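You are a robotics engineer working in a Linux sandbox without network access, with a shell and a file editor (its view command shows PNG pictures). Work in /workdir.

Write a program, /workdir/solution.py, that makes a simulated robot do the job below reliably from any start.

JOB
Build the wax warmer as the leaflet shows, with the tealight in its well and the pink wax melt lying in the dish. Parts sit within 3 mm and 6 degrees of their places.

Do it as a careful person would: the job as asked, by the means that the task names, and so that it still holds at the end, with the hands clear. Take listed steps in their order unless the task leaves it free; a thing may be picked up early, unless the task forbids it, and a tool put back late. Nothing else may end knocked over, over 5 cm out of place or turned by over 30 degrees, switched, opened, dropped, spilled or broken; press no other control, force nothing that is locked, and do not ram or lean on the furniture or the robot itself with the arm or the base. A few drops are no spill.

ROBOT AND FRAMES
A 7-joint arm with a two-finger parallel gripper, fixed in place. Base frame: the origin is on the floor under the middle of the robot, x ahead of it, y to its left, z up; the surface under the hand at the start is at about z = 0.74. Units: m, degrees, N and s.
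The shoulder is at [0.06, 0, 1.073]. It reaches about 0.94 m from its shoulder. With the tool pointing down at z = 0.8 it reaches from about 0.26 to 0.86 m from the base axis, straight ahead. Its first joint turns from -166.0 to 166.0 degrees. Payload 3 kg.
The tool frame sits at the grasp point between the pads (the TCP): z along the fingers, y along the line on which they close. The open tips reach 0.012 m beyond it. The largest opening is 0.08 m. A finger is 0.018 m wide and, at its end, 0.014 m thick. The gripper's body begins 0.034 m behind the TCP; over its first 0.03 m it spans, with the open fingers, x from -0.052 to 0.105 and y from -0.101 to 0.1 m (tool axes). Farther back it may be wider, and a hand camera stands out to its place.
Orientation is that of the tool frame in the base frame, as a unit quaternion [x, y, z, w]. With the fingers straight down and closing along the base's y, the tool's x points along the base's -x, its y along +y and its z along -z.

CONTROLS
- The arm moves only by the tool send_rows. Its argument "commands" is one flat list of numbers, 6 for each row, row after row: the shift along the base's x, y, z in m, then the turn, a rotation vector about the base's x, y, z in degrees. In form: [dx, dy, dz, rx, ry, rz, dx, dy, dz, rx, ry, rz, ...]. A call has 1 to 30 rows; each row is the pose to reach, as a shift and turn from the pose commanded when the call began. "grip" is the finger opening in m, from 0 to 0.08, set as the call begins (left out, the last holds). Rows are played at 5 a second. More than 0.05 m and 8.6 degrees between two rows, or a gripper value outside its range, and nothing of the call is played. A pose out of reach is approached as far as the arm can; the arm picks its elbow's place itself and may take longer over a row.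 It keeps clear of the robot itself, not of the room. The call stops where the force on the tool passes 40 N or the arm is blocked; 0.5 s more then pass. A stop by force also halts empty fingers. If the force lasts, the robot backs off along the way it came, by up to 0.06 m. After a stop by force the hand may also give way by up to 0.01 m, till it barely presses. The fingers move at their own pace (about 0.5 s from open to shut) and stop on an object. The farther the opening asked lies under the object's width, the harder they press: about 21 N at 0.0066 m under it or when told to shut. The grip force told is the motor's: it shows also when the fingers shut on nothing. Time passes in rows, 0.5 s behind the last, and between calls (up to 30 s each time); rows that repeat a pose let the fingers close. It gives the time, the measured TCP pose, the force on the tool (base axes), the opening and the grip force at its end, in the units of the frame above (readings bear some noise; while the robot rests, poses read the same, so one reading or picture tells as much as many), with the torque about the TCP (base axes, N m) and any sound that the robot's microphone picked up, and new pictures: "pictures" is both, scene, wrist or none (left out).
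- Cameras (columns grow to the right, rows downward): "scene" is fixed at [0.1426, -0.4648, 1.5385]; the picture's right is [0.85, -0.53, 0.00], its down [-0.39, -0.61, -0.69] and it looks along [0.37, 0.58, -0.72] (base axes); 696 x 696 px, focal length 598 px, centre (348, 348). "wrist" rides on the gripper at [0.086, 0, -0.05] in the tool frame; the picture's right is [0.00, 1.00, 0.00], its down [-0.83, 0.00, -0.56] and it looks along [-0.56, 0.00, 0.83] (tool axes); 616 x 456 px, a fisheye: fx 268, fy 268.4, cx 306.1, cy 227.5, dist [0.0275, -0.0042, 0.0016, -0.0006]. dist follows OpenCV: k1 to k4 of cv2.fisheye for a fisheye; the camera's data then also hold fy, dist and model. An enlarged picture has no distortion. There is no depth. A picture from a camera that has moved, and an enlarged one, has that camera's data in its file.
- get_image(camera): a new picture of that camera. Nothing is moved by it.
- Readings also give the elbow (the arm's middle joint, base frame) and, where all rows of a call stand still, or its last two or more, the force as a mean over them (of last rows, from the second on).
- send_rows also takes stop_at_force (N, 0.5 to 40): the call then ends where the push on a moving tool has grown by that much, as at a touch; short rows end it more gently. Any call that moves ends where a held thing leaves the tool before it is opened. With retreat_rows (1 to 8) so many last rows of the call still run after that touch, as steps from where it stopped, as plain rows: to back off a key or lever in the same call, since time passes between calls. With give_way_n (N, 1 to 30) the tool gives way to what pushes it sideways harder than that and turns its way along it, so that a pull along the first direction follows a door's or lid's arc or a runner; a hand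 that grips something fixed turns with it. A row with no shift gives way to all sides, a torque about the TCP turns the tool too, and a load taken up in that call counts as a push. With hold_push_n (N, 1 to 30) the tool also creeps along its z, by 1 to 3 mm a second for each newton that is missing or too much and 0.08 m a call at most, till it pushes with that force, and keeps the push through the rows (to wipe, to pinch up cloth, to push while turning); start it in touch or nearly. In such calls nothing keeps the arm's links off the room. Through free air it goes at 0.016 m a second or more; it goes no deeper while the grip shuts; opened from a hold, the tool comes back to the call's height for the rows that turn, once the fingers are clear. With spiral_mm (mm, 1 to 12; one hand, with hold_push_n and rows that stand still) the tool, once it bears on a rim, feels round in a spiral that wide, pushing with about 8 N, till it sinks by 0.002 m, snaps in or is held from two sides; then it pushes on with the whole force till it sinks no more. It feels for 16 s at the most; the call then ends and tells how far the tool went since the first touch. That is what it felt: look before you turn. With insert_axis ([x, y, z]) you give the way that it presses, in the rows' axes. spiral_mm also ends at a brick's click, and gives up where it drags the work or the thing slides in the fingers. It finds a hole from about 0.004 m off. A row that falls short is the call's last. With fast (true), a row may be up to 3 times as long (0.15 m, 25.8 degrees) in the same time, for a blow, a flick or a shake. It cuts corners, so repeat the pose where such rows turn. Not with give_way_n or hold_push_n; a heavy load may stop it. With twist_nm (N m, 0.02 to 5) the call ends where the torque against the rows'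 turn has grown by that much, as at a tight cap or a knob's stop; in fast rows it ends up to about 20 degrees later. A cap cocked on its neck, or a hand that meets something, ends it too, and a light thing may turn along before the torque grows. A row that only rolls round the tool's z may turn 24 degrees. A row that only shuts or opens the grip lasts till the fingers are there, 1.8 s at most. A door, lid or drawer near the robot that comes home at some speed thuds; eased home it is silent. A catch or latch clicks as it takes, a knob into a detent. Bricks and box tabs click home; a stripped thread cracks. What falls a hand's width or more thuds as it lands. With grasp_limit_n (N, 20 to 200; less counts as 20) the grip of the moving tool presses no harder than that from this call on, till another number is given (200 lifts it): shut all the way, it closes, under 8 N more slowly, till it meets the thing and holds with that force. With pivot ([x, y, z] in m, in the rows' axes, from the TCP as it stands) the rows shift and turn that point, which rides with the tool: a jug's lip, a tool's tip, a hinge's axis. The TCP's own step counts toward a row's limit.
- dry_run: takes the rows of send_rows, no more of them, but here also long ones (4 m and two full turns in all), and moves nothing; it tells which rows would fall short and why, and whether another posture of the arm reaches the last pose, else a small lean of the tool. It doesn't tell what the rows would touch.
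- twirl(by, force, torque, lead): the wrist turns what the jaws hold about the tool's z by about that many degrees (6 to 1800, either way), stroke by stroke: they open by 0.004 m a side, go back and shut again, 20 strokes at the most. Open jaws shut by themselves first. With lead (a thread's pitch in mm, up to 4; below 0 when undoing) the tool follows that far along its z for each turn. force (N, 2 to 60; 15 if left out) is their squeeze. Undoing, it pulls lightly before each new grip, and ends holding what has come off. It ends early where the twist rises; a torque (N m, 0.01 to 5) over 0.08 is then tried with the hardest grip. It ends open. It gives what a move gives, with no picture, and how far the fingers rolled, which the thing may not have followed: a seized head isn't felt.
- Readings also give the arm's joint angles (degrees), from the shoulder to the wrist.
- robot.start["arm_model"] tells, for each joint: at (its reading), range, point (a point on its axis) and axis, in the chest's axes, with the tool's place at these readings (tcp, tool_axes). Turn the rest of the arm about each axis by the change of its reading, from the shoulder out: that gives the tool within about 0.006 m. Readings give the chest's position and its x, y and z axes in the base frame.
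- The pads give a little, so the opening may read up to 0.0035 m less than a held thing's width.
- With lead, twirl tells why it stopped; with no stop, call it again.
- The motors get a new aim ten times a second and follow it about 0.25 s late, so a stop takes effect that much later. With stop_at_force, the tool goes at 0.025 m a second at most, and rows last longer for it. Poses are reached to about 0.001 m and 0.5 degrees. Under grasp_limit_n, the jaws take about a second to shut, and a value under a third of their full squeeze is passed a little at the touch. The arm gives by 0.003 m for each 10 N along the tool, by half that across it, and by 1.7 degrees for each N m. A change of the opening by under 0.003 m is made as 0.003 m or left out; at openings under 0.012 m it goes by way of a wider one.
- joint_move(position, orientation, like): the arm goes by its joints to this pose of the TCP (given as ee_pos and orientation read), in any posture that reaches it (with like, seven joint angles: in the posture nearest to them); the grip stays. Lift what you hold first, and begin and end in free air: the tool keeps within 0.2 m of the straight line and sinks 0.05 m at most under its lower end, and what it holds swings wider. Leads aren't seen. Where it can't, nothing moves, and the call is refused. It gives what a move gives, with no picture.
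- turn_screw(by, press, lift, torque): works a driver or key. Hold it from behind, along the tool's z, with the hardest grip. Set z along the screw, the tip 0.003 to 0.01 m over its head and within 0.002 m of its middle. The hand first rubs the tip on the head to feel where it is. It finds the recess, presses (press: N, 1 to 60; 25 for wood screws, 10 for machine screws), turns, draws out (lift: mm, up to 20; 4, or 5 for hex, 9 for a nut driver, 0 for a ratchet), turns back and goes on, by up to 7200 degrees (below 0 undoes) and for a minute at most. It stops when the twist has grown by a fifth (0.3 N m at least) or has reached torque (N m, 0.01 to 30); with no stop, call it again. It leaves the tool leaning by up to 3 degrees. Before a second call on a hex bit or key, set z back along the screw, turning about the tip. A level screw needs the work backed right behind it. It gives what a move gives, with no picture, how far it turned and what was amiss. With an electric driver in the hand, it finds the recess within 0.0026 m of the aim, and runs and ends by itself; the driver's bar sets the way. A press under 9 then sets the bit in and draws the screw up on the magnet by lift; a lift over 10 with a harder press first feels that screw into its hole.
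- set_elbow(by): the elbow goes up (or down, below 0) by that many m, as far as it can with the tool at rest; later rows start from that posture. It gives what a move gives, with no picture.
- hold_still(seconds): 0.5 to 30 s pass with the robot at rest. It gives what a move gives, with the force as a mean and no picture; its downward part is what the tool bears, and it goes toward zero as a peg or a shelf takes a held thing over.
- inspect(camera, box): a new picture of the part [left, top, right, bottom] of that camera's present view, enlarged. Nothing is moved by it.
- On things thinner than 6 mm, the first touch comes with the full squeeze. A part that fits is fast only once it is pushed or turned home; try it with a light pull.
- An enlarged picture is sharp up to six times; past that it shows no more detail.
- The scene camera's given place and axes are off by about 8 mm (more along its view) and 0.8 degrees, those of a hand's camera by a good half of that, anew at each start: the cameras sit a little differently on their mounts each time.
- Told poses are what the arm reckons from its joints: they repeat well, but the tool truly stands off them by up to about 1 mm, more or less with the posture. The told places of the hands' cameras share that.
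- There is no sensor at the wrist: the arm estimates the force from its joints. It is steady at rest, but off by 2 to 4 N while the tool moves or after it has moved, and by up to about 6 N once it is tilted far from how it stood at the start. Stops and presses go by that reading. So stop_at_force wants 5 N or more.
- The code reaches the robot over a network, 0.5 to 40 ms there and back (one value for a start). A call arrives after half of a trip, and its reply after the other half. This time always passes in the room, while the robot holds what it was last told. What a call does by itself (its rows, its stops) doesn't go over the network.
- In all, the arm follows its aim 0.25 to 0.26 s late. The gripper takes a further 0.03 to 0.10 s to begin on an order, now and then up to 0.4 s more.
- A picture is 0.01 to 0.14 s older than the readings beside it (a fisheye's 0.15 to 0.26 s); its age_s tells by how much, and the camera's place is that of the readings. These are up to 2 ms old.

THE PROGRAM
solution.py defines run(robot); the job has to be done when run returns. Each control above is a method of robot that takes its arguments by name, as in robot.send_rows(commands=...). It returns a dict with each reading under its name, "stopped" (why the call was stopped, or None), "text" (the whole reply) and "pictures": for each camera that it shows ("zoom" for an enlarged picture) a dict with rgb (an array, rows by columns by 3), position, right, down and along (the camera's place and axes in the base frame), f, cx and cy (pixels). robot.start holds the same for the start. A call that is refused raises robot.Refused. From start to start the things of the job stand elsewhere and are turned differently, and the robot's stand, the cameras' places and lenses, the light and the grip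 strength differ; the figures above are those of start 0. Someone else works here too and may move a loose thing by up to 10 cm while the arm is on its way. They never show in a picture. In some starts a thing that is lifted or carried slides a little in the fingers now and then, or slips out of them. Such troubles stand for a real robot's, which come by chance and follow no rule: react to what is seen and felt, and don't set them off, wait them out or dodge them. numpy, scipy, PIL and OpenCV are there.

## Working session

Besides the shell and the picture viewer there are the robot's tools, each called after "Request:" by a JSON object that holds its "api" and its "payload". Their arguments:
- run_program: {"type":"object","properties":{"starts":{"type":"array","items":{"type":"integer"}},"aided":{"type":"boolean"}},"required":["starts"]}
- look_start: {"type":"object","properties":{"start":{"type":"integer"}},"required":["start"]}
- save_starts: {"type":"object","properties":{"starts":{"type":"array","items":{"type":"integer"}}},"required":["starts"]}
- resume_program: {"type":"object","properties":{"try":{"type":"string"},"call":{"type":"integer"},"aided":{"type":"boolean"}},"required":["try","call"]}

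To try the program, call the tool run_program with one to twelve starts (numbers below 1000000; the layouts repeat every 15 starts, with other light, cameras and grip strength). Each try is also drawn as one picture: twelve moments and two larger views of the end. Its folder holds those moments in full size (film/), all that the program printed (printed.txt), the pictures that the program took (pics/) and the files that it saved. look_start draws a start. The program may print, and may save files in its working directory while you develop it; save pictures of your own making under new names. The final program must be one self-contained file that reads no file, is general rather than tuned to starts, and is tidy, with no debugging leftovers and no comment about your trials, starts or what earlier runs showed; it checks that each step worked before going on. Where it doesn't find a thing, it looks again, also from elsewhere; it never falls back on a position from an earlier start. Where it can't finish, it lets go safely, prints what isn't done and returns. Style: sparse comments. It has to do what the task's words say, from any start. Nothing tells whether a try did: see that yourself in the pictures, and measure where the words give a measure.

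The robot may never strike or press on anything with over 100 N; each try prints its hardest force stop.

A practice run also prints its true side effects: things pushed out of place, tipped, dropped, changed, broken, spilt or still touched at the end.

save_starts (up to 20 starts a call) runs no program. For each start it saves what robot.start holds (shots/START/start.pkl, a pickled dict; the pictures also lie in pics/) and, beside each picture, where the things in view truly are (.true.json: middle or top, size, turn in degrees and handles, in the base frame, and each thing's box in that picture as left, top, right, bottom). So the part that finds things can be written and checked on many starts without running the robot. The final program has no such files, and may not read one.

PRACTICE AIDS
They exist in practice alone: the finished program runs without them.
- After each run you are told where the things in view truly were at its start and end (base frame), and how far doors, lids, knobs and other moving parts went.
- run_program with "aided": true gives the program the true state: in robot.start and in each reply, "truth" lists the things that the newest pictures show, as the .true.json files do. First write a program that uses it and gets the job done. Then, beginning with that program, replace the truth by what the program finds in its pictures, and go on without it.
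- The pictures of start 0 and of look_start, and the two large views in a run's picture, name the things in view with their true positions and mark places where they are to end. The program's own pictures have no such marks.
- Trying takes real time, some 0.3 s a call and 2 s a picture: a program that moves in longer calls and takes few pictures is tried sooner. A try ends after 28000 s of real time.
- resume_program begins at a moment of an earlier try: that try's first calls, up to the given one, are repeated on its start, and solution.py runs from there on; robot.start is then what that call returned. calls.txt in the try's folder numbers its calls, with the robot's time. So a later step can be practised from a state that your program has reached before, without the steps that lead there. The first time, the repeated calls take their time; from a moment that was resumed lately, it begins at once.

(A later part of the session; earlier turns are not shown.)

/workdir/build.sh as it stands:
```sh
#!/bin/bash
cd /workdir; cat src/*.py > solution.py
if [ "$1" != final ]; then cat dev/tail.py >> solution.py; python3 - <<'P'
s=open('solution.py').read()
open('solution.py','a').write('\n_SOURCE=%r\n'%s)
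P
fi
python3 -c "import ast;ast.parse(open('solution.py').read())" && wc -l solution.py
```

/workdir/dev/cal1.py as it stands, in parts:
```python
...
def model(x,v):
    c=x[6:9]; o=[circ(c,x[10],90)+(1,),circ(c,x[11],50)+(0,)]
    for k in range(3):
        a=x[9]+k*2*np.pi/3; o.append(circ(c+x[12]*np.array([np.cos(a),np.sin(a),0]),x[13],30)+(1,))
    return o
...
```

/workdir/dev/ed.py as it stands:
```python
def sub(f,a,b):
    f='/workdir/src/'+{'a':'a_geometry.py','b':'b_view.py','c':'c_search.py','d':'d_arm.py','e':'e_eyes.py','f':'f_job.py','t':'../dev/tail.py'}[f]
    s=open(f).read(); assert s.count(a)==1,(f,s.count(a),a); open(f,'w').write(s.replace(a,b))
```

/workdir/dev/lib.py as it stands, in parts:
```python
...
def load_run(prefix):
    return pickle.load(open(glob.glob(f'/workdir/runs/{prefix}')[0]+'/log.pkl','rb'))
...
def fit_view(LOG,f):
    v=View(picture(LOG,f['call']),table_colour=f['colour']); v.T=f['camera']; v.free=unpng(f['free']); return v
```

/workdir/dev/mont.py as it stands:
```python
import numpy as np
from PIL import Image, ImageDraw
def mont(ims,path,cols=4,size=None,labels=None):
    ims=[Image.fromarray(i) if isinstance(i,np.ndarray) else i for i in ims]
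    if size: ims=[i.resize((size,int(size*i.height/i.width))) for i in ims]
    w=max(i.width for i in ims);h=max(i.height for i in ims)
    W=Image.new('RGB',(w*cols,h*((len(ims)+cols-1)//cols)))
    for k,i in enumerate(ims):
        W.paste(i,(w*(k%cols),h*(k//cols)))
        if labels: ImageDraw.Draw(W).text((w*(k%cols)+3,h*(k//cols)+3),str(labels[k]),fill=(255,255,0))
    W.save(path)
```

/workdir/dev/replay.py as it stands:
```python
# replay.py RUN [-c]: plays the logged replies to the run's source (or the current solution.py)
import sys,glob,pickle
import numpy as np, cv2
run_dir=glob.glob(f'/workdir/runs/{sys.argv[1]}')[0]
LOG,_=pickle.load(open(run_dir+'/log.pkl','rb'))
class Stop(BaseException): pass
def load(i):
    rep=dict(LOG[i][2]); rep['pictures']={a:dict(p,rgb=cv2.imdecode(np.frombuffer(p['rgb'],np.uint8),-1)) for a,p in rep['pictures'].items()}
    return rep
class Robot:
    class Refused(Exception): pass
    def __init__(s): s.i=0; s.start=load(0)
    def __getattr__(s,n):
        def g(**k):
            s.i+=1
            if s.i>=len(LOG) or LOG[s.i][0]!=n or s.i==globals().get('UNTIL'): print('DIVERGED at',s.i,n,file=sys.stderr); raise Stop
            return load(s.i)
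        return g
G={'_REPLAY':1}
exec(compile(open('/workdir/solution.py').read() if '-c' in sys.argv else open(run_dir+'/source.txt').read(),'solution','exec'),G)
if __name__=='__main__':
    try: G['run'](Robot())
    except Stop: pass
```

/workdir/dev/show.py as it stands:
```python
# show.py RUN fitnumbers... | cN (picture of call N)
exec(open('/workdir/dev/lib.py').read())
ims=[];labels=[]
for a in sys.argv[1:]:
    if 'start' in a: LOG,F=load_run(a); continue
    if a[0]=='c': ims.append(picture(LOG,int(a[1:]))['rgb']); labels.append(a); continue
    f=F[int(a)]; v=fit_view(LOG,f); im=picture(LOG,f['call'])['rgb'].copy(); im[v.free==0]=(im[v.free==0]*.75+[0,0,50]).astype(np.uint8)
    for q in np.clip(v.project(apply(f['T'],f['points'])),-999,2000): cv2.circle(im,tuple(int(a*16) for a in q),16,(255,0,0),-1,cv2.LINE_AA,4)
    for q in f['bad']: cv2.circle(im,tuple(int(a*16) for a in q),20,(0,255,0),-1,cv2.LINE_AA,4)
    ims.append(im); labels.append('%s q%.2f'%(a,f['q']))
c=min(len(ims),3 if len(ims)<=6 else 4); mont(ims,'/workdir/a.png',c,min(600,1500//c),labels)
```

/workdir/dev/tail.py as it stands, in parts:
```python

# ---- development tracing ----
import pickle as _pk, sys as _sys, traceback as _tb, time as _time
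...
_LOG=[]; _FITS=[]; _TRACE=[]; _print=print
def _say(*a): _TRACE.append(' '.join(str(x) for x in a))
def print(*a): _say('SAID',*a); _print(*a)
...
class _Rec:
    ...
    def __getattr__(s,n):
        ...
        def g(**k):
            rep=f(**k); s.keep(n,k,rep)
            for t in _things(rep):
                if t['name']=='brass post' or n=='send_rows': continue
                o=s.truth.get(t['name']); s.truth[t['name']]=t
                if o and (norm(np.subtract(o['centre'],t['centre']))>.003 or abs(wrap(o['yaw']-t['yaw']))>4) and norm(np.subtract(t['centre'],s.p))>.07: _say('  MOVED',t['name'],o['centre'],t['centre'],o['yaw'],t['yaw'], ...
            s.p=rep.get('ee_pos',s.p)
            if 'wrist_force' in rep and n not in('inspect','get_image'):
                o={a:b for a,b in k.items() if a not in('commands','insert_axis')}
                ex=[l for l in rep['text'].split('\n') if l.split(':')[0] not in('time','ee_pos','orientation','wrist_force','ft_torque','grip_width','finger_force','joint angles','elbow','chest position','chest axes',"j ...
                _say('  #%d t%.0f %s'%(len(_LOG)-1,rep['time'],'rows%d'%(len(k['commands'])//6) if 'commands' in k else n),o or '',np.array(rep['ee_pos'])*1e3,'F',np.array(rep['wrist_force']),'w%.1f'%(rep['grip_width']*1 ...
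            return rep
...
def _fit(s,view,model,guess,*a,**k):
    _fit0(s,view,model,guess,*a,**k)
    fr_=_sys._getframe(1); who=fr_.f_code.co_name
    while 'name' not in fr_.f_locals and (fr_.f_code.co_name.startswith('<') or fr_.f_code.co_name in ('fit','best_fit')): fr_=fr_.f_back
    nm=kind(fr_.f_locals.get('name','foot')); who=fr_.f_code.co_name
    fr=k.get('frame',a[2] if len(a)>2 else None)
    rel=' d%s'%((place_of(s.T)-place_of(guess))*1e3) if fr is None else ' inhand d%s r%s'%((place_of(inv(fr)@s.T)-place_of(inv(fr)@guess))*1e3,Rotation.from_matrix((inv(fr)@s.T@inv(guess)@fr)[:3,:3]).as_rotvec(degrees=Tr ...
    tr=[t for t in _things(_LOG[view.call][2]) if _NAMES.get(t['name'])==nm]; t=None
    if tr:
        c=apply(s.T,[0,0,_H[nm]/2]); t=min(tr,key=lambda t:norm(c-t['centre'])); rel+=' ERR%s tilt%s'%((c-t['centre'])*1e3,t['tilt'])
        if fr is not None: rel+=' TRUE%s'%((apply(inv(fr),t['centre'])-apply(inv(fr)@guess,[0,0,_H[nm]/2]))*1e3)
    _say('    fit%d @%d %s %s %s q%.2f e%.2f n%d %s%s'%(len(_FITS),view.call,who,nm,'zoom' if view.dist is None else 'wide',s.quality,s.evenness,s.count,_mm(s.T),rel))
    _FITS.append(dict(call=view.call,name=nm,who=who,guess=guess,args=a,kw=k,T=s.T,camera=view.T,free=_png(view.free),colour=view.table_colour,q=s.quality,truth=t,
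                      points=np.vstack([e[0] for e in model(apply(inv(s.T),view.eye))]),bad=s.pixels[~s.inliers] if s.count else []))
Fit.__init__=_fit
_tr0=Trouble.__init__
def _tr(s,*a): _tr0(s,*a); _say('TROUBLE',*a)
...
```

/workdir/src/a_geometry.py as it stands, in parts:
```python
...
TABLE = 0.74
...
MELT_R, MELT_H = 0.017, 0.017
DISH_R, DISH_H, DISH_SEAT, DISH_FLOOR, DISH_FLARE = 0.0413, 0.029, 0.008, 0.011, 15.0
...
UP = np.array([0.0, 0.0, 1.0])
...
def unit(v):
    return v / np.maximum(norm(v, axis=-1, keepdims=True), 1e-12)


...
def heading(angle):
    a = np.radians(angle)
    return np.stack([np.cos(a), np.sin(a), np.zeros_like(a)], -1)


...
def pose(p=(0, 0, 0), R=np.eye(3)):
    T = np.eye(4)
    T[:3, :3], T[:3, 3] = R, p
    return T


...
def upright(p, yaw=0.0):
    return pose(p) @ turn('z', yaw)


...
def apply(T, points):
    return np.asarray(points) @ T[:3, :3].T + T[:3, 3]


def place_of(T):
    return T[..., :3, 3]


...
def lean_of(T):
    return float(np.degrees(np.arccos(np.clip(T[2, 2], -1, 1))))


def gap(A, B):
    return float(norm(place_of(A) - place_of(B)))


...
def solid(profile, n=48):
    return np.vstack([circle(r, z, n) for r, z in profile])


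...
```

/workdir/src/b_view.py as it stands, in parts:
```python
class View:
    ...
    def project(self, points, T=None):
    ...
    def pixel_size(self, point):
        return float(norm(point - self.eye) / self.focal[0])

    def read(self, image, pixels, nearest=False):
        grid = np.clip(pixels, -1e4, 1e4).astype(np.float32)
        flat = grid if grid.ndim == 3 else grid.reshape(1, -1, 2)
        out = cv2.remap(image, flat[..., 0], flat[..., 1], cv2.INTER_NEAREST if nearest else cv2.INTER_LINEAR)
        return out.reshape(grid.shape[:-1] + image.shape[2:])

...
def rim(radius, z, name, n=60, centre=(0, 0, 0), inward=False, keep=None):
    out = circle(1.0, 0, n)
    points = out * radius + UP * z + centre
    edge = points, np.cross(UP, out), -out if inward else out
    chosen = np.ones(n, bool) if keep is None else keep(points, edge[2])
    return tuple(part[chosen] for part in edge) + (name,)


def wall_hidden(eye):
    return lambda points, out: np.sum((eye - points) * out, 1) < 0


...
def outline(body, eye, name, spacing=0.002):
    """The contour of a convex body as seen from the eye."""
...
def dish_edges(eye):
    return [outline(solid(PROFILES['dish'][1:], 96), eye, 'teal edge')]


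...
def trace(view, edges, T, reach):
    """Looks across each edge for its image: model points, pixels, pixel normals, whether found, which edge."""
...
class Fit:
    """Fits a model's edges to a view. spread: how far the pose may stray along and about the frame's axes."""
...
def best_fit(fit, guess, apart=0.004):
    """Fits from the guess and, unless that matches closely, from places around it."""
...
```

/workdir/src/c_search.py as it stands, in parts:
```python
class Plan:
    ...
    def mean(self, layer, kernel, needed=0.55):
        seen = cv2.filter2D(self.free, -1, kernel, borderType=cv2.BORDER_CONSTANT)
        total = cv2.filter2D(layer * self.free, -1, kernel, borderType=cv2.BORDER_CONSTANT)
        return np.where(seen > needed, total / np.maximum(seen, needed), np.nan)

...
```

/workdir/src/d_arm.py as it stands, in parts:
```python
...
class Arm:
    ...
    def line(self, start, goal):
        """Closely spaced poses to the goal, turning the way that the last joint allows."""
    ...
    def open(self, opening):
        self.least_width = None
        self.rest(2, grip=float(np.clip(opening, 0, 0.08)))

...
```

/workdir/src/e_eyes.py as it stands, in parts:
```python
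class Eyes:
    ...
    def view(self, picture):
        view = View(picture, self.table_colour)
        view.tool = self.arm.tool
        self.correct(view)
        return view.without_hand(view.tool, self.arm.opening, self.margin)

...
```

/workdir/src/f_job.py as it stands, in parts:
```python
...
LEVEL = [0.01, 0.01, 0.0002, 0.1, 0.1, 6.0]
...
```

```bash
cd /workdir; cat > /tmp/e.py <<'E'
exec(open('dev/ed.py').read())
sub('t', "    _say('    fit%d @%d", "    s.line=('    fit%d @%d")
sub('t', "Fit.__init__=_fit\n", """    _PEND.append(s)
Fit.__init__=_fit
_PEND=[]
def _flush():
    best={}
    for s in _PEND:
        key=(s.view.call,s.line.split()[3],s.line.split()[2]=='measure_load'); n=best.get(key,(0,None))
        best[key]=(n[0]+1,s if n[1] is None or getattr(s,'chosen',0) or (not getattr(n[1],'chosen',0) and (s.evenness>n[1].evenness+.1 if key[2] else s.count>n[1].count+3)) else n[1])
    _PEND.clear()
    for n,s in best.values(): _TRACE.append(s.line+(' x%d'%n if n>1 else ''))
""")
sub('t', "def _say(*a): _TRACE", "def _say(*a): _flush(); _TRACE")
sub('t', " and norm(np.subtract(t['centre'],s.p))>.07:", " and norm(np.subtract(t['centre'],s.p))>.09 and t['name']!='ring rest':")
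E
python3 /tmp/e.py && ./build.sh; for s in 9 12 14 10; do python3 - <<E
import sys,glob
src=open('/workdir/runs/010_start$s/source.txt').read()
tail=open('/workdir/dev/tail.py').read()
open('/workdir/runs/010_start$s/source.txt','w').write(src[:src.index('# ---- development tracing')]+tail)
E
python3 dev/replay.py 010_start$s > runs/010_start$s/trace.txt; done; sed -n '/^place ring/,$p' runs/010_start9/trace.txt | cut -c1-180 | head -14;  sed -n '/^pick ring/,$p' runs/010_start12/trace.txt | cut -c1-200;  sed -n '/^place ring/,/^pick dish/p' runs/010_start14/trace.txt | cut -c1-200; sed -n '/^place melt/,$p' runs/010_start10/trace.txt | cut -c1-200
```

```text
1511 solution.py
place ring
  #114 t171 rows21  [443.6 536.8 866.4] F [ 0.7 -1.8  0.6] w25.7 
    fit123 @115 fit foot zoom q0.66 e0.66 n25 [399.4 540.9 740. ] lean 0.0 yaw -48 d[ 0.3 -0.1  0. ] ERR[ 0.4 -0.1 -0. ] tilt0 x5
    fit128 @116 measure_load ring wide q0.91 e0.86 n148 [400.2 540.6 861.9] lean 0.1 yaw 75 inhand d[ 0.2 -0.8 -0.4] r[ 0.   0.  -0.5] ERR[ 0.2  0.6 -0.1] tilt0 TRUE[ 0.8 -0.6 -0.6
cpu 19 calls 117
pick ring
  #101 t143 rows2 {'grip': 0.044} [456.1 510.9 876.6] F [2.  0.9 0.2] w44.0 
  #102 t147 rows14  [546.4 304.3 844.7] F [ 1.6  0.  -0.2] w44.0 
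    fit80 @103 fit ring zoom q0.91 e0.92 n221 [528.8 348.9 751.7] lean 0.0 yaw 57 d[ 0.  0. -0.] ERR[ 0.8 -1.1 -0.3] tilt0 x10
  #104 t151 rows16  [568.8 367.9 836.4] F [ 1.3  0.4 -0.5] w44.0 
    fit90 @105 fit ring zoom q0.93 e0.91 n225 [528.6 348.  752.1] lean 0.0 yaw 57 d[0. 0. 0.] ERR[ 0.6 -2.   0.1] tilt0 x10
  #106 t155 rows16  [563.2 376.  836.4] F [ 1.4  0.9 -0.9] w44.0 
  #107 t158 rows9  [560.2 379.5 836.7] F [ 2.4 -0.4 -1. ] w44.0 
    fit100 @108 fit ring zoom q0.93 e0.93 n227 [529.  348.7 752.2] lean 0.1 yaw 57 d[ 0.  0. -0.] ERR[ 1.1 -1.3  0.2] tilt0 x2
  #109 t160 rows7  [560.  380.2 778.4] F [-0.2  0.4  0.4] w44.0 
    fit102 @110 fit ring wide q0.85 e0.81 n166 [529.3 348.9 752. ] lean 0.1 yaw 57 d[-0.  0.  0.] ERR[ 1.3 -1.1  0. ] tilt0 x10
  #111 t162 rows3  [560.1 380.2 778.4] F [-0.1  0.3  0.6] w44.0 
  #112 t163 rows5 {'stop_at_force': 7.0} [560.7 380.3 756.6] F [3.3 1.  0.3] w44.0 
  #113 t164 rows4 {'grip': 0.0} [560.7 380.2 756.7] F [1.8 0.7 0.4] w25.5 
  #114 t167 rows8  [561.1 380.4 781.7] F [ 1.3  0.3 -2. ] w25.5 
place ring
  #115 t172 rows21  [410.8 579.4 866.5] F [-0.4  0.5 -2.2] w25.5 
    fit111 @116 fit foot zoom q0.79 e0.79 n23 [448.7 556.3 740. ] lean 0.1 yaw 40 d[ 0.7  0.2 -0. ] ERR[ 1.7 -0.7 -0. ] tilt0 x5
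    fit116 @117 fit foot wide q0.67 e0.67 n20 [447.6 554.7 740. ] lean 0.1 yaw 44 d[ 5.9  1.2 -0. ] ERR[ 0.6 -2.3 -0. ] tilt0 x2
    fit117 @118 fit foot zoom q0.76 e0.76 n22 [448.  556.2 740. ] lean 0.1 yaw 43 d[0.4 1.6 0. ] ERR[ 1.1 -0.8  0. ] tilt0 x5
cpu 19 calls 119
place ring
  #114 t162 rows16  [592.9  82.  867.3] F [-1.5 -0.6 -0.5] w25.3 
    fit95 @115 fit foot zoom q0.78 e0.78 n31 [550.1  92.5 740.2] lean 0.0 yaw 15 d[-0. -0.  0.] ERR[ 0.1 -0.5  0.2] tilt0 x5
    fit100 @116 measure_load ring wide q0.87 e0.79 n161 [550.5  93.3 863.3] lean 0.4 yaw 15 inhand d[-0.6 -0.5 -0.7] r[-0.1  0.1  0.9] ERR[-0.4  0.3  0.3] tilt0 TRUE[-0.4 -1.  -0.4] x4
  #117 t164 rows7  [592.4  81.  844.5] F [0.9 1.  0.4] w25.3 
    fit104 @118 fit foot zoom q0.76 e0.76 n25 [550.   92.5 740.2] lean 0.0 yaw 15 d[-0.1  0.   0. ] ERR[-0.  -0.5  0.2] tilt0 x5
    fit109 @119 measure_load ring wide q0.85 e0.79 n157 [550.   92.3 840.2] lean 0.2 yaw 15 inhand d[-0.6 -0.4 -0.5] r[0.1 0.2 0.9] ERR[-0.   0.3  0.2] tilt0 TRUE[-0.3 -0.5 -0.3] x4
  #120 t165 rows3  [592.5  81.  840.8] F [-1.6  0.8 -0.1] w25.3 
  #121 t167 rows4 {'stop_at_force': 7.0} [592.3  81.5 832.4] F [-0.4  3.3 -2.7] w25.3 stopped in row 4: force
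  #122 t168 rows2 {'grip': 0.038} [592.2  81.4 833.2] F [-0.1  3.4 -2.4] w38.2 
  #123 t170 rows7  [592.   81.4 875.6] F [-0.9  0.5 -0.1] w38.2 
seated ring
    fit113 @124 seated ring zoom q0.90 e0.89 n200 [550.6  93.6 827.2] lean 6.3 yaw 15 d[0.6 1.1 3. ] ERR[-0.2  0.4  0.2] tilt6
NOT SEATED
pick dishDIVERGED at 117 send_rows
DIVERGED at 119 inspect
DIVERGED at 132 send_rows
```

```bash
cd /workdir; python3 dev/show.py 010_start9 c115 c116 010_start14 c118 c119 010_start6 c107 010_start12 c110
```

```text
(no output)
```

View /workdir/a.png

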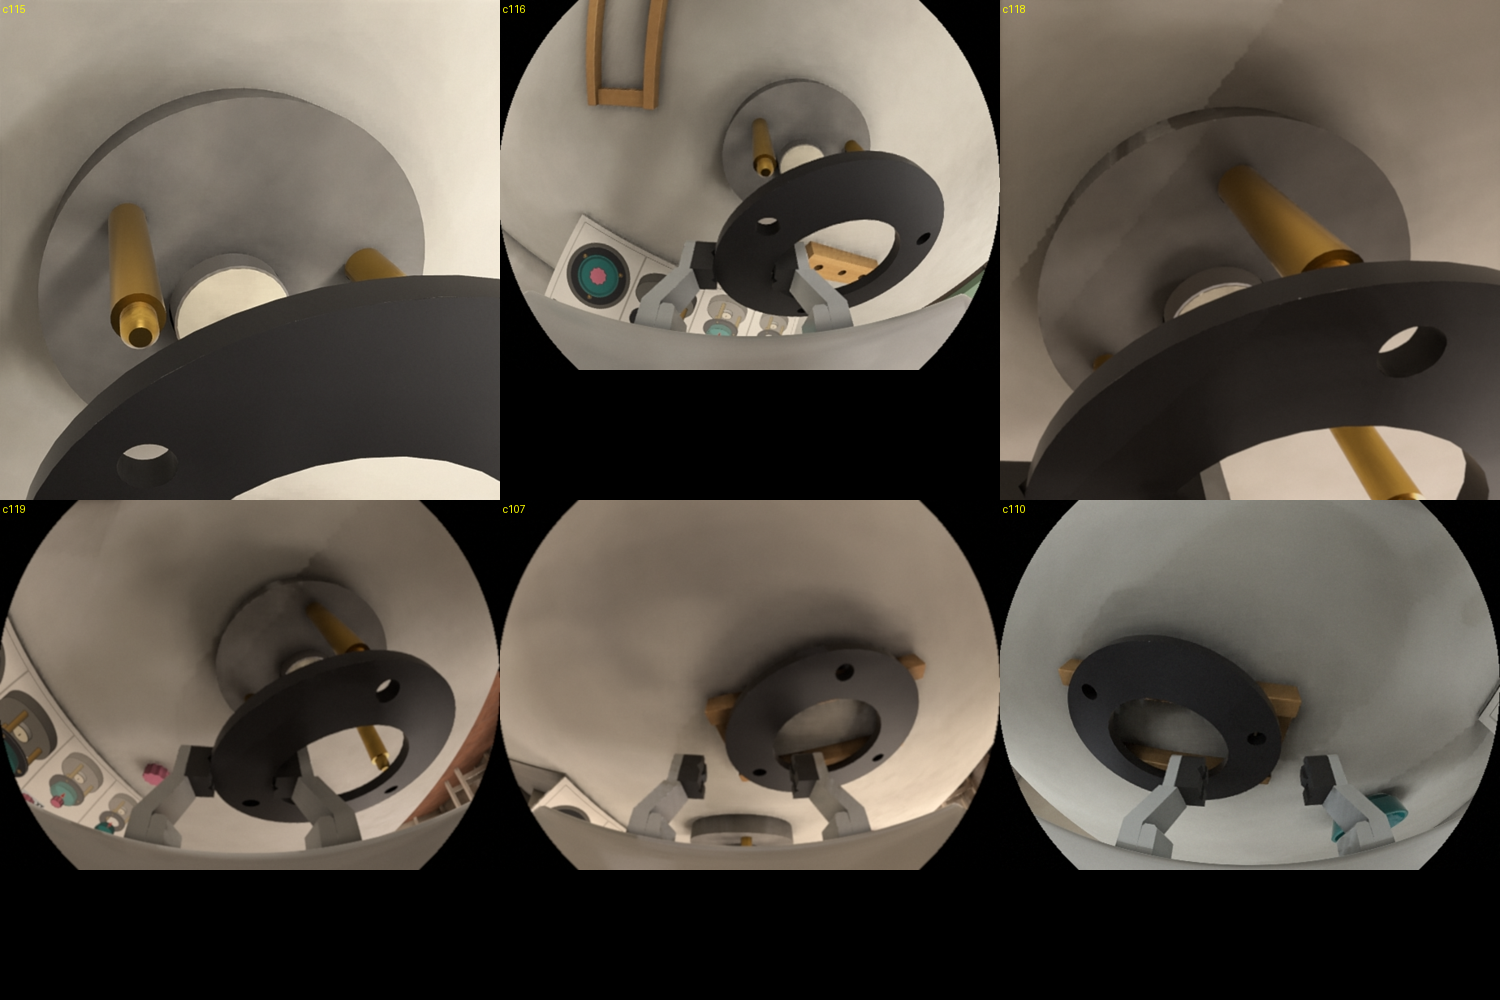

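```bash
cd /workdir; cat > /tmp/t.py <<'E'
import sys; sys.argv=['x','010_start10']
src=open('/workdir/dev/replay.py').read().replace("if __name__=='__main__':","if 1:")
import io,contextlib
with contextlib.redirect_stdout(io.StringIO()): exec(src)
_,F=pickle.load(open(run_dir+'/log.pkl','rb')); F2=G['_FITS']
for i,(a,b) in enumerate(zip(F,F2)):
    d=abs(a['T']-b['T']).max()
    if i<6 or d>1e-4: print(i,a['call'],b['call'],a['name'],d,abs(a['guess']-b['guess']).max(),abs(a['camera']-b['camera']).max(),a['q'],b['q'])
    if d>1e-4 and i>6: break
E
python3 /tmp/t.py; sed -n '/^pick tealight/,/^place/p' runs/010_start8/trace.txt | cut -c1-150 | grep -v "fit.*wide"| head -30
```

```text
0 9 9 foot 0.0 0.0 0.0 0.8949771689497716 0.8949771689497716
1 9 9 foot 0.0 0.0 0.0 0.8904109589041096 0.8904109589041096
2 9 9 foot 0.0 0.0 0.0 0.8949771689497716 0.8949771689497716
3 9 9 foot 0.0 0.0 0.0 0.8904109589041096 0.8904109589041096
4 10 10 foot 0.0 0.0 0.0 0.8532110091743119 0.8532110091743119
5 12 12 foot 0.0 0.0 0.0 0.8465116279069768 0.8465116279069768
23 22 22 tealight 0.03811058887979024 0.0 1.8816740388061248e-08 0.3829787234042553 0.3404255319148936
pick tealight
  #20 t36 rows2 {'grip': 0.06} [478.7   6.8 872.1] F [ 0.2 -0.1  0.3] w60.0 
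  #21 t40 rows16  [643.6 -16.  866.7] F [-0.7  0.   0.2] w60.0 
  #22 t42 rows10  [716.5 -26.1 840.9] F [ 0.5 -0.6  1.3] w60.0 
    fit23 @23 fit tealight zoom q0.90 e0.93 n87 [716.  -25.5 740.2] lean 0.0 yaw 5 d[-0.5  0.7  0.2] ERR[1.  0.5 0.2] tilt0
    fit24 @23 fit tealight zoom q0.89 e0.92 n86 [715.9 -25.5 740.3] lean 0.1 yaw 12 d[-4.  -0.4  0.1] ERR[0.9 0.5 0.3] tilt0
    fit25 @23 fit tealight zoom q0.89 e0.92 n86 [715.9 -25.5 740.2] lean 0.1 yaw -3 d[ 0.3 -4.   0.1] ERR[0.9 0.5 0.2] tilt0
    fit26 @23 fit tealight zoom q0.89 e0.92 n86 [715.9 -25.5 740.2] lean 0.1 yaw 12 d[3.9 0.4 0.1] ERR[0.9 0.5 0.2] tilt0
    fit27 @23 fit tealight zoom q0.88 e0.92 n85 [715.9 -25.5 740.2] lean 0.1 yaw 12 d[-0.4  4.   0.1] ERR[0.9 0.5 0.2] tilt0
  #24 t45 rows8  [715.5 -25.8 777.2] F [-0.1 -0.3 -0.3] w60.0 
  MOVED tealight [0.715, -0.026, 0.748] [0.68, -0.082, 0.748] -81.0 -83.0 0
    fit28 @25 fit tealight zoom q0.38 e0.28 n37 [715.8 -26.3 740.2] lean 0.0 yaw 6 d[-0.2 -0.8  0. ] ERR[35.8 55.7  0.2] tilt0
    fit29 @25 fit tealight zoom q0.41 e0.28 n40 [719.2 -26.8 740.2] lean 0.0 yaw 7 d[-0.5 -0.9  0. ] ERR[39.2 55.2  0.2] tilt0
    fit30 @25 fit tealight zoom q0.46 e0.34 n45 [714.8 -21.1 740.3] lean 0.0 yaw 7 d[-0.5  1.3  0.1] ERR[34.8 60.9  0.3] tilt0
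    fit31 @25 fit tealight zoom q0.45 e0.33 n44 [711.2 -28.3 740.2] lean 0.0 yaw 4 d[-0.6 -1.6  0. ] ERR[31.2 53.7  0.2] tilt0
    fit32 @25 fit tealight zoom q0.36 e0.24 n35 [716.8 -29.4 740.1] lean 0.0 yaw 6 d[ 0.6  0.9 -0.1] ERR[36.8 52.6  0.1] tilt0
    fit34 @27 fit tealight zoom q0.76 e0.84 n74 [679.9 -81.9 740.7] lean 0.1 yaw -17 d[0.  0.4 0.2] ERR[-0.1  0.1  0.7] tilt0
    fit35 @27 fit tealight zoom q0.76 e0.84 n74 [680.  -81.9 740.7] lean 0.1 yaw -19 d[-3.8  1.1 -0. ] ERR[-0.   0.1  0.7] tilt0
    fit36 @27 fit tealight zoom q0.76 e0.84 n74 [679.9 -81.7 740.9] lean 0.1 yaw -15 d[-1.2 -3.7  0.2] ERR[-0.2  0.3  0.9] tilt0
    fit37 @27 fit tealight zoom q0.82 e0.88 n80 [679.9 -81.8 740.9] lean 0.1 yaw -13 d[ 3.8 -1.   0.2] ERR[-0.1  0.3  0.9] tilt0
    fit38 @27 fit tealight zoom q0.78 e0.85 n76 [680.  -81.9 740.7] lean 0.1 yaw -15 d[ 1.2  3.8 -0. ] ERR[-0.   0.1  0.7] tilt0
  #28 t47 rows8  [680.  -81.9 841.8] F [-0.4 -0.7  1.3] w60.0 
    fit39 @29 fit tealight zoom q0.87 e0.91 n84 [679.5 -81.5 741. ] lean 0.2 yaw -9 d[-0.4  0.2  0.1] ERR[-0.5  0.5  1. ] tilt0
    fit40 @29 fit tealight zoom q0.90 e0.93 n87 [679.5 -81.5 741. ] lean 0.2 yaw -5 d[-4.   0.6  0. ] ERR[-0.5  0.5  1. ] tilt0
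    fit41 @29 fit tealight zoom q0.85 e0.90 n82 [679.4 -81.5 741.1] lean 0.2 yaw -8 d[-0.7 -3.9  0.1] ERR[-0.6  0.5  1.1] tilt0
    fit42 @29 fit tealight zoom q0.91 e0.94 n89 [679.5 -81.5 741. ] lean 0.2 yaw -7 d[ 4.  -0.6 -0. ] ERR[-0.5  0.5  1. ] tilt0
    fit43 @29 fit tealight zoom q0.78 e0.85 n76 [679.4 -81.5 741.1] lean 0.2 yaw -9 d[0.6 4.  0.1] ERR[-0.6  0.5  1.1] tilt0
  #30 t50 rows8  [679.2 -81.9 778.2] F [ 0.2 -0.1  1. ] w60.0 
    fit44 @31 fit tealight zoom q0.96 e0.97 n94 [679.5 -81.5 740.9] lean 0.2 yaw -7 d[-0.   0.  -0.1] ERR[-0.6  0.5  0.9] tilt0
  #32 t51 rows3  [679.2 -81.9 778.3] F [ 0.2 -0.1  1.1] w60.0 DIVERGED at 132 send_rows
```

```bash
cd /workdir; cat > /tmp/t.py <<'E'
exec(open('/workdir/dev/lib.py').read())
MOD={'foot':foot_edges,'tealight':tealight_edges,'ring':ring_edges,'dish':dish_edges,'melt':melt_edges,'holder':holder_edges}
H=dict(foot=.022,tealight=.016,ring=.006,dish=.029,melt=.017,holder=.022)
TOL=dict(foot=.0005,tealight=.0005,ring=.0005,dish=.0005,melt=.0012,holder=.001)
import collections; R=collections.defaultdict(list); rng=np.random.default_rng(0)
def wideq(v,model,T,tol,w=0.003):
    l,p,n,f,e=trace(v,model(apply(inv(T),v.eye)),T,w)
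    if not len(l): return 0
    px=v.pixel_size(place_of(T)); return np.mean(f&(abs(np.sum((v.project(apply(T,l))-p)*n,1))*px<max(tol,px)))
for r in sorted(glob.glob('runs/010_*')):
    LOG,F=load_run(r[5:]); seen=set()
    for f in F[::-1]:
        if f['who']!='fit' and f['who']!='measure' and f['who']!='close_look' or f['call'] in seen or f['truth'] is None or f['name'] not in MOD: continue
        n=f['name']; seen.add(f['call'])
        if n=='foot' and f['call']>45: continue
        err=norm(apply(f['T'],[0,0,H[n]/2])-f['truth']['centre'])
        if err>.003: continue
        v=fit_view(LOG,f); R[n,1].append((f['q'],wideq(v,MOD[n],f['T'],TOL[n])))
        for k in range(2):
            g=pose(heading(rng.uniform(0,360))*rng.uniform(.012,.04))@f['T']
            b=best_fit(lambda T:Fit(v,MOD[n],T,LEVEL,.005,tolerance=TOL[n]),g)
            if gap(b.T,f['T'])>.004 and b.count>25: R[n,0].append((b.quality,wideq(v,MOD[n],b.T,TOL[n])))
for k in sorted(R):
    a=np.array(R[k]); print(k,len(a),'q',np.percentile(a[:,0],[0,10,50,90,100]).round(2),'wide',np.percentile(a[:,1],[0,10,50,90,100]).round(2))
E
python3 /tmp/t.py
```

```text
('dish', 0) 3 q [0.22 0.23 0.28 0.31 0.31] wide [0.16 0.17 0.21 0.27 0.29]
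('dish', 1) 16 q [0.92 0.93 0.96 0.98 0.99] wide [0.56 0.77 0.85 0.89 0.91]
('foot', 0) 2 q [0.23 0.24 0.31 0.37 0.39] wide [0.23 0.24 0.3  0.35 0.36]
('foot', 1) 15 q [0.71 0.82 0.95 0.97 1.  ] wide [0.7  0.82 0.94 0.97 1.  ]
('holder', 0) 23 q [0.2  0.32 0.58 0.64 0.74] wide [0.2  0.32 0.58 0.64 0.74]
('holder', 1) 48 q [0.97 0.99 1.   1.   1.  ] wide [0.97 0.99 1.   1.   1.  ]
('melt', 0) 6 q [0.23 0.23 0.34 0.6  0.7 ] wide [0.07 0.14 0.29 0.53 0.64]
('melt', 1) 8 q [0.63 0.7  0.79 0.8  0.8 ] wide [0.74 0.76 0.79 0.8  0.81]
('ring', 0) 41 q [0.11 0.13 0.15 0.22 0.31] wide [0.07 0.09 0.12 0.17 0.3 ]
('ring', 1) 39 q [0.43 0.65 0.92 0.95 0.95] wide [0.4  0.64 0.87 0.92 0.93]
('tealight', 0) 14 q [0.31 0.34 0.48 0.58 0.68] wide [0.2  0.22 0.25 0.33 0.38]
('tealight', 1) 21 q [0.39 0.74 0.93 1.   1.  ] wide [0.41 0.73 0.9  0.98 1.  ]
```

```bash
cd /workdir; cat > dev/dump.py <<'E'
# dump.py RUN firstcall [lastcall]: trace from the log
exec(open('/workdir/dev/lib.py').read())
np.set_printoptions(precision=1)
LOG,F=load_run(sys.argv[1]); a=int(sys.argv[2]); b=int(sys.argv[3]) if len(sys.argv)>3 else 9999
H=dict(foot=.022,tealight=.016,ring=.006,dish=.029,melt=.017,holder=.022,post=.085)
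for c,(n,k,r) in enumerate(LOG):
    if not (a if a>=0 else len(LOG)+a)<=c<=b: continue
    if 'ee_pos' in r: print(c,n,{x:y for x,y in k.items() if x!='commands'},np.array(r['ee_pos'])*1e3,np.array(r['wrist_force']),'w%.1f'%(r['grip_width']*1e3),(r['stopped'] or '')[:30])
    fs=[(i,f) for i,f in enumerate(F) if f['call']==c]
    for i,f in fs[:1]:
        cc=apply(f['T'],[0,0,H[f['name']]/2]); print('   fit',i,c,f['name'],f['who'],'q%.2f'%f['q'],cc*1e3,'lean %.1f'%lean_of(f['T']),'truth',f['truth'] and (f['truth']['centre'],f['truth']['tilt']),'x%d'%len(fs))
E
python3 dev/dump.py 010_start10 -22; for s in 8 11 13; do python3 dev/dump.py 010_start$s -8; done
```

```text
161 send_rows {'grip': 0.056} [404.5 360.9 895.4] [-1.3  0.7 -0.2] w55.9 
162 send_rows {} [458.8 423.3 894.4] [-0.7  0.2  0.1] w55.9 
163 send_rows {} [490.1 461.  843.2] [0.7 0.6 1.2] w55.9 
   fit 196 164 melt fit q0.71 [489.  460.7 748.6] lean 0.0 truth ([0.489, 0.461, 0.748], 0) x5
165 send_rows {} [489.3 460.7 779.8] [-0.8  1.2  1.7] w55.9 
   fit 201 166 melt fit q0.60 [488.2 460.  748.9] lean 0.0 truth ([0.489, 0.461, 0.748], 0) x5
167 send_rows {} [488.4 460.  779.9] [-1.1  1.1  1. ] w55.9 
168 send_rows {'stop_at_force': 7.0} [489.  460.1 763.8] [-0.7  0.8  1.1] w55.9 
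169 send_rows {'grip': 0.0} [489.  460.  763.8] [-0.8  0.7  1.1] w32.7 
170 send_rows {} [489.2 460.1 788.8] [-0.3  1.4  0.7] w32.7 
171 send_rows {} [392.6 397.4 904. ] [-1.   1.4 -0.2] w32.7 
   fit 206 172 dish fit q0.83 [393.3 395.2 836.3] lean 0.0 truth ([0.393, 0.399, 0.835], 0) x5
   fit 211 173 melt measure_load q0.83 [392.5 396.5 888.9] lean 0.4 truth ([0.393, 0.397, 0.889], 0) x4
174 send_rows {} [393.8 395.8 881.6] [-1.3  0.7 -0.2] w32.7 
   fit 215 175 dish fit q0.77 [393.4 394.6 836. ] lean 0.1 truth ([0.393, 0.399, 0.835], 0) x5
   fit 220 176 melt measure_load q0.92 [393.6 393.7 867.1] lean 2.1 truth ([0.394, 0.396, 0.867], 0) x1
177 send_rows {} [394.2 395.9 877.4] [-1.6  0.2  0.4] w32.7 
178 send_rows {'stop_at_force': 7.0} [394.8 395.8 857.4] [-2.2  0.7 -0.1] w32.7 
179 send_rows {'grip': 0.037} [394.2 396.1 856.5] [-1.5  1.5  0.1] w36.7 
180 send_rows {} [394.3 396.  894.7] [-1.9  1.1 -0.6] w36.7 
   fit 221 181 melt seated q0.77 [394.1 396.5 840.9] lean 0.0 truth ([0.395, 0.397, 0.841], 0) x1
182 send_rows {} [393.8 395.5 974.5] [-2.7  1.3 -2.1] w36.7 
   fit 146 163 dish fit q0.96 [479.6   4.  836.2] lean 0.0 truth ([0.481, 0.004, 0.836], 0) x1
   fit 147 164 melt measure_load q0.85 [477.8   3.9 870. ] lean 5.0 truth ([0.479, 0.004, 0.868], 0) x4
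165 send_rows {} [480.1   4.5 874.1] [-0.4 -0.7  0.1] w33.1 
166 send_rows {'stop_at_force': 7.0} [480.5   4.5 854.6] [-0.8  0.9  1. ] w33.1 stopped in row 5: the force on
167 send_rows {'grip': 0.037} [480.4   4.6 854.5] [-1.   0.8  0.2] w37.4 
168 send_rows {} [480.    4.6 894.9] [-0.2  1.1 -1.7] w37.4 
   fit 151 169 melt seated q0.76 [481.1   4.5 841.3] lean 0.0 truth ([0.481, 0.005, 0.841], 0) x1
170 send_rows {} [479.5   4.7 974.7] [ 0.2  0.2 -1.7] w37.4 
   fit 143 158 dish fit q0.99 [470.4 459.3 835.9] lean 0.0 truth ([0.47, 0.462, 0.836], 0) x1
   fit 144 159 melt measure_load q0.93 [470.3 458.9 867.6] lean 3.3 truth ([0.469, 0.46, 0.867], 0) x1
160 send_rows {} [470.3 458.9 875.6] [ 1.4  0.  -0.5] w32.8 
161 send_rows {'stop_at_force': 7.0} [470.6 458.7 855.1] [ 1.1 -0.6 -0.5] w32.8 
162 send_rows {'grip': 0.037} [470.6 458.7 855.2] [ 1.4 -0.4 -0.1] w36.8 
163 send_rows {} [470.6 459.  895.2] [ 1.2  2.3 -1. ] w36.8 
   fit 145 164 melt seated q0.72 [471.1 459.5 840.9] lean 0.0 truth ([0.47, 0.46, 0.842], 0) x1
165 send_rows {} [470.3 459.2 974.6] [-0.1  0.2 -1.2] w36.8 
   fit 158 157 dish fit q0.98 [625.9  40.7 836.1] lean 0.0 truth ([0.627, 0.041, 0.836], 0) x1
   fit 159 158 melt measure_load q0.98 [624.9  40.8 868.7] lean 3.7 truth ([0.626, 0.041, 0.868], 0) x1
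159 send_rows {} [626.6  40.9 875.5] [-0.2 -1.7 -0.6] w33.0 
160 send_rows {'stop_at_force': 7.0} [626.6  41.  855.1] [-0.5 -1.5  1.6] w33.0 
161 send_rows {'grip': 0.037} [626.5  41.  855. ] [-0.5 -1.4  0. ] w37.0 
162 send_rows {} [626.5  41.  894.7] [-1.  -0.7 -1.8] w37.0 
   fit 160 163 melt seated q0.80 [627.   41.4 841.2] lean 0.0 truth ([0.627, 0.041, 0.841], 0) x1
164 send_rows {} [625.8  40.8 974.6] [-1.6 -1.3 -1.1] w37.0 
```

```bash
cd /workdir; python3 dev/show.py 010_start10 206 215 201 221 010_start11 143 145
```

```text
(no output)
```

View /workdir/a.png

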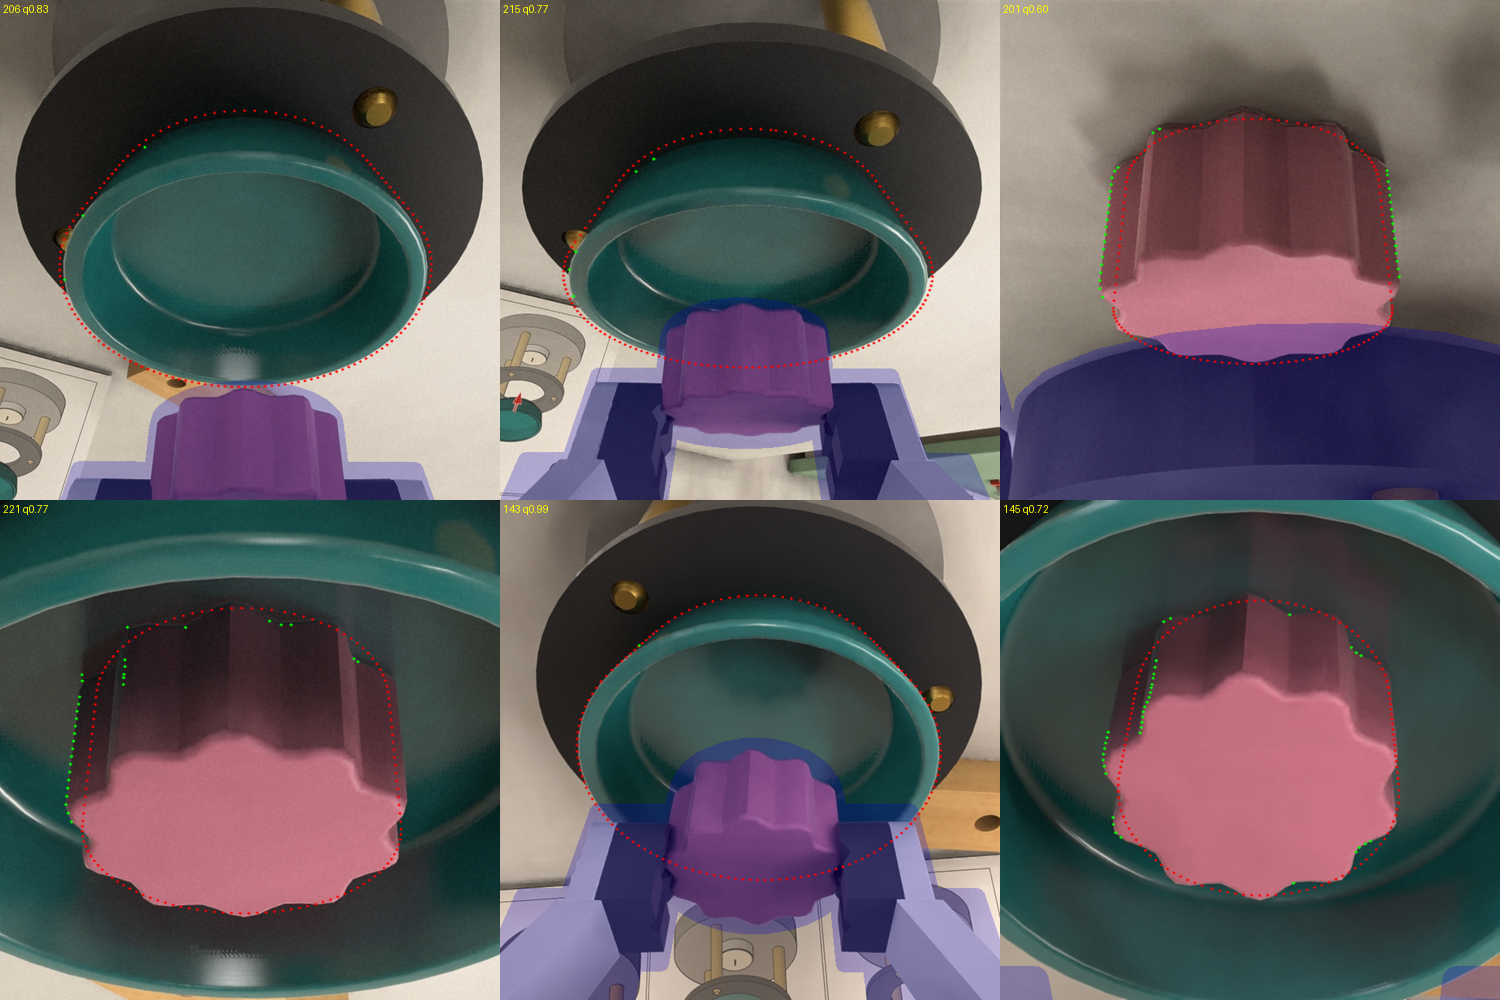

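```bash
cd /workdir; cat > /tmp/t.py <<'E'
exec(open('/workdir/dev/lib.py').read())
np.set_printoptions(precision=1)
D={'old':(dish_edges,LEVEL),
 'oldz':(dish_edges,[.01,.01,.0015,.5,.5,6]),
 'rim':(lambda eye:[outline(solid([(DISH_R,.028),(DISH_R-.0006,.029)],96),eye,'teal edge')][:0]+[rim(.0376,DISH_H,'light',72,inward=True),rim(DISH_R-.0002,DISH_H-.0005,'teal edge',72,keep=wall_hidden(eye))],[.01,.01,.0015,.5,.5,6]),
 'rimL':(lambda eye:[rim(.0376,DISH_H,'light',72,inward=True),rim(DISH_R-.0002,DISH_H-.0005,'teal edge',72,keep=wall_hidden(eye))],LEVEL),
 'both':(lambda eye:[rim(.0376,DISH_H,'light',72,inward=True)]+dish_edges(eye),[.01,.01,.0015,.5,.5,6]),
 }
def mm(r,tol): return (lambda eye:[outline(solid([(r,0),(r,MELT_H)]),eye,'pink edge',0.001)],LEVEL,tol)
M={'old':mm(.0163,.0012),'a':mm(.0167,.0012),'b':mm(.0167,.002),'c':mm(.017,.002)}
for name,V,H in (('dish',D,.029),('melt',M,.017)):
  E={k:[] for k in V}
  for r in sorted(glob.glob('runs/010_*')):
    LOG,F=load_run(r[5:]); seen=set()
    for f in F:
        if f['name']!=name or f['who']=='measure_load' or f['call'] in seen or f['truth'] is None: continue
        seen.add(f['call']); c=np.array(f['truth']['centre'])
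        if f['truth']['tilt']>2 or norm(apply(f['T'],[0,0,H/2])-c)>.006: continue
        v=fit_view(LOG,f); z=TABLE if c[2]<.8 else {'dish':.8215,'melt':.8325}[name]; g=upright([c[0]+.001,c[1]-.001,z]); s=''
        ray=unit((c-v.eye)*[1,1,0]); side=np.cross(UP,ray)
        for k,(model,spread,*tol) in V.items():
            fit=Fit(v,model,g,spread,.005,tolerance=tol[0] if tol else .0005); e=(apply(fit.T,[0,0,H/2])-c)*1e3; e=np.array([e@ray,e@side,e[2]]); E[k].append(np.r_[e,fit.quality]); s+=' %s %s %.2f'%(k,e,fit.quality)
        if name=='dish' and c[2]>.8: print(r[-7:],f['call'],'el%d'%np.degrees(np.arcsin(unit(v.eye-c)[2])),s)
  for k in E: a=np.array(E[k]); print(name,k,len(a),'mean',a.mean(0).round(2).tolist(),'std',a.std(0).round(2).tolist(),'max',abs(a).max(0)[:3],'minq %.2f'%a[:,3].min())
E
python3 /tmp/t.py; grep mount runs/010_start1[013]/trace.txt
```

```text
start10 160 el46  old [-2.  -0.6  0.9] 1.00 oldz [-1.5 -0.6  0.4] 0.99 rim [-1.  -0.6 -0.1] 0.99 rimL [-2.3 -0.5  1. ] 0.99 both [-1.4 -0.6  0.2] 0.99
start10 172 el42  old [-3.   0.2  0.8] 0.90 oldz [-1.8  0.2 -0.1] 0.99 rim [-1.3  0.2 -0.5] 0.96 rimL [-3.3  0.3  1. ] 0.81 both [-1.7  0.2 -0.4] 0.92
start10 175 el32  old [-4.2  0.2  0.8] 0.67 oldz [-1.8  0.2 -0.3] 0.94 rim [-1.3  0.3 -0.7] 0.93 rimL [-4.5  0.4  1. ] 0.53 both [-1.8  0.2 -0.6] 0.84
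start11 144 el47  old [-2.6 -2.3 -0.1] 0.99 oldz [-1.7 -2.3 -0.9] 0.97 rim [-1.5 -2.3 -1.4] 0.98 rimL [-2.9 -2.3 -0. ] 0.99 both [-1.6 -2.3 -1.2] 0.97
start11 155 el52  old [-1.8 -2.  -0.1] 0.97 oldz [-1.4 -2.  -0.6] 0.97 rim [-0.9 -2.  -1.2] 0.99 rimL [-2.  -1.9 -0. ] 0.99 both [-1.3 -2.  -0.8] 0.94
start11 158 el46  old [-1.7 -2.1 -0.1] 0.98 oldz [-1.1 -2.1 -0.8] 1.00 rim [-0.6 -2.1 -1.3] 0.93 rimL [-2.3 -2.   0. ] 0.82 both [-1.  -2.1 -1. ] 0.90
start13 143 el45  old [-1.5 -0.6 -0.1] 0.97 oldz [-0.7 -0.6 -0.8] 0.95 rim [-0.4 -0.6 -1.2] 0.90 rimL [-1.7 -0.6 -0. ] 0.90 both [-0.5 -0.6 -1.1] 0.97
start13 154 el52  old [-0.9 -0.2 -0.2] 0.95 oldz [-0.8 -0.2 -0.4] 0.95 rim [-0.3 -0.1 -0.8] 0.93 rimL [-1.  -0.1 -0. ] 0.92 both [-0.7 -0.2 -0.5] 0.91
start13 157 el46  old [-0.9 -0.3 -0.1] 0.98 oldz [-0.5 -0.3 -0.6] 0.97 rim [ 0.1 -0.4 -1.3] 0.92 rimL [-1.5 -0.2 -0. ] 0.84 both [-0.4 -0.3 -0.8] 0.88
_start8 149 el46  old [-1.8  0.3 -0.1] 0.98 oldz [-1.2  0.3 -0.7] 0.95 rim [-0.9  0.4 -1.1] 0.94 rimL [-2.1  0.4 -0. ] 0.97 both [-1.   0.4 -1. ] 0.95
_start8 160 el53  old [-1.2  0.4 -0.2] 0.92 oldz [-0.9  0.4 -0.5] 0.96 rim [-0.6  0.5 -0.9] 0.99 rimL [-1.4  0.5 -0. ] 0.95 both [-0.9  0.4 -0.6] 0.91
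_start8 163 el47  old [-1.   0.2 -0.2] 0.96 oldz [-0.9  0.2 -0.3] 0.97 rim [-0.5  0.3 -0.7] 0.90 rimL [-1.5  0.3 -0. ] 0.82 both [-0.8  0.2 -0.5] 0.88
dish old 22 mean [-1.57, -0.43, -0.21, 0.94] std [0.82, 1.02, 0.46, 0.06] max [4.2 2.3 0.9] minq 0.67
dish oldz 22 mean [-1.15, -0.43, -0.54, 0.96] std [0.43, 1.02, 0.32, 0.02] max [1.9 2.3 1. ] minq 0.92
dish rim 22 mean [-0.79, -0.39, -0.96, 0.95] std [0.43, 1.04, 0.31, 0.04] max [1.5 2.3 1.4] minq 0.88
dish rimL 22 mean [-1.83, -0.36, -0.1, 0.9] std [0.85, 1.03, 0.49, 0.1] max [4.5 2.3 1. ] minq 0.53
dish both 22 mean [-1.04, -0.41, -0.77, 0.93] std [0.43, 1.03, 0.35, 0.04] max [1.8 2.3 1.3] minq 0.84
melt old 12 mean [0.04, -0.39, 0.31, 0.77] std [0.3, 0.68, 0.49, 0.04] max [0.6 1.5 1.1] minq 0.66
melt a 12 mean [-0.02, -0.38, 0.26, 0.81] std [1.08, 0.77, 0.44, 0.05] max [3.1 1.6 1.1] minq 0.73
melt b 12 mean [0.0, -0.38, 0.23, 0.98] std [1.32, 0.77, 0.42, 0.05] max [3.9 1.8 1.1] minq 0.84
melt c 12 mean [0.02, -0.34, 0.18, 0.98] std [1.45, 0.76, 0.43, 0.04] max [4.4 1.7 1.1] minq 0.86
runs/010_start10/trace.txt:    offset [-1.   0.1  0. ] mount [-0.8  1.   7.4] [ 0.1 -1.6 -1.2] [390.5 399.7 740.1] lean 0.0 yaw 8
runs/010_start11/trace.txt:    offset [-1.   0.8  0. ] mount [ 4.9 -1.8 -7.6] [ 0.3 -3.4  1. ] [470.4 459.  739.9] lean 0.0 yaw 29
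runs/010_start13/trace.txt:    offset [-1.1  0.1  0. ] mount [-2.6 -1.2  1.7] [3.8 0.9 2.5] [626.1  39.9 740. ] lean 0.0 yaw 14
```

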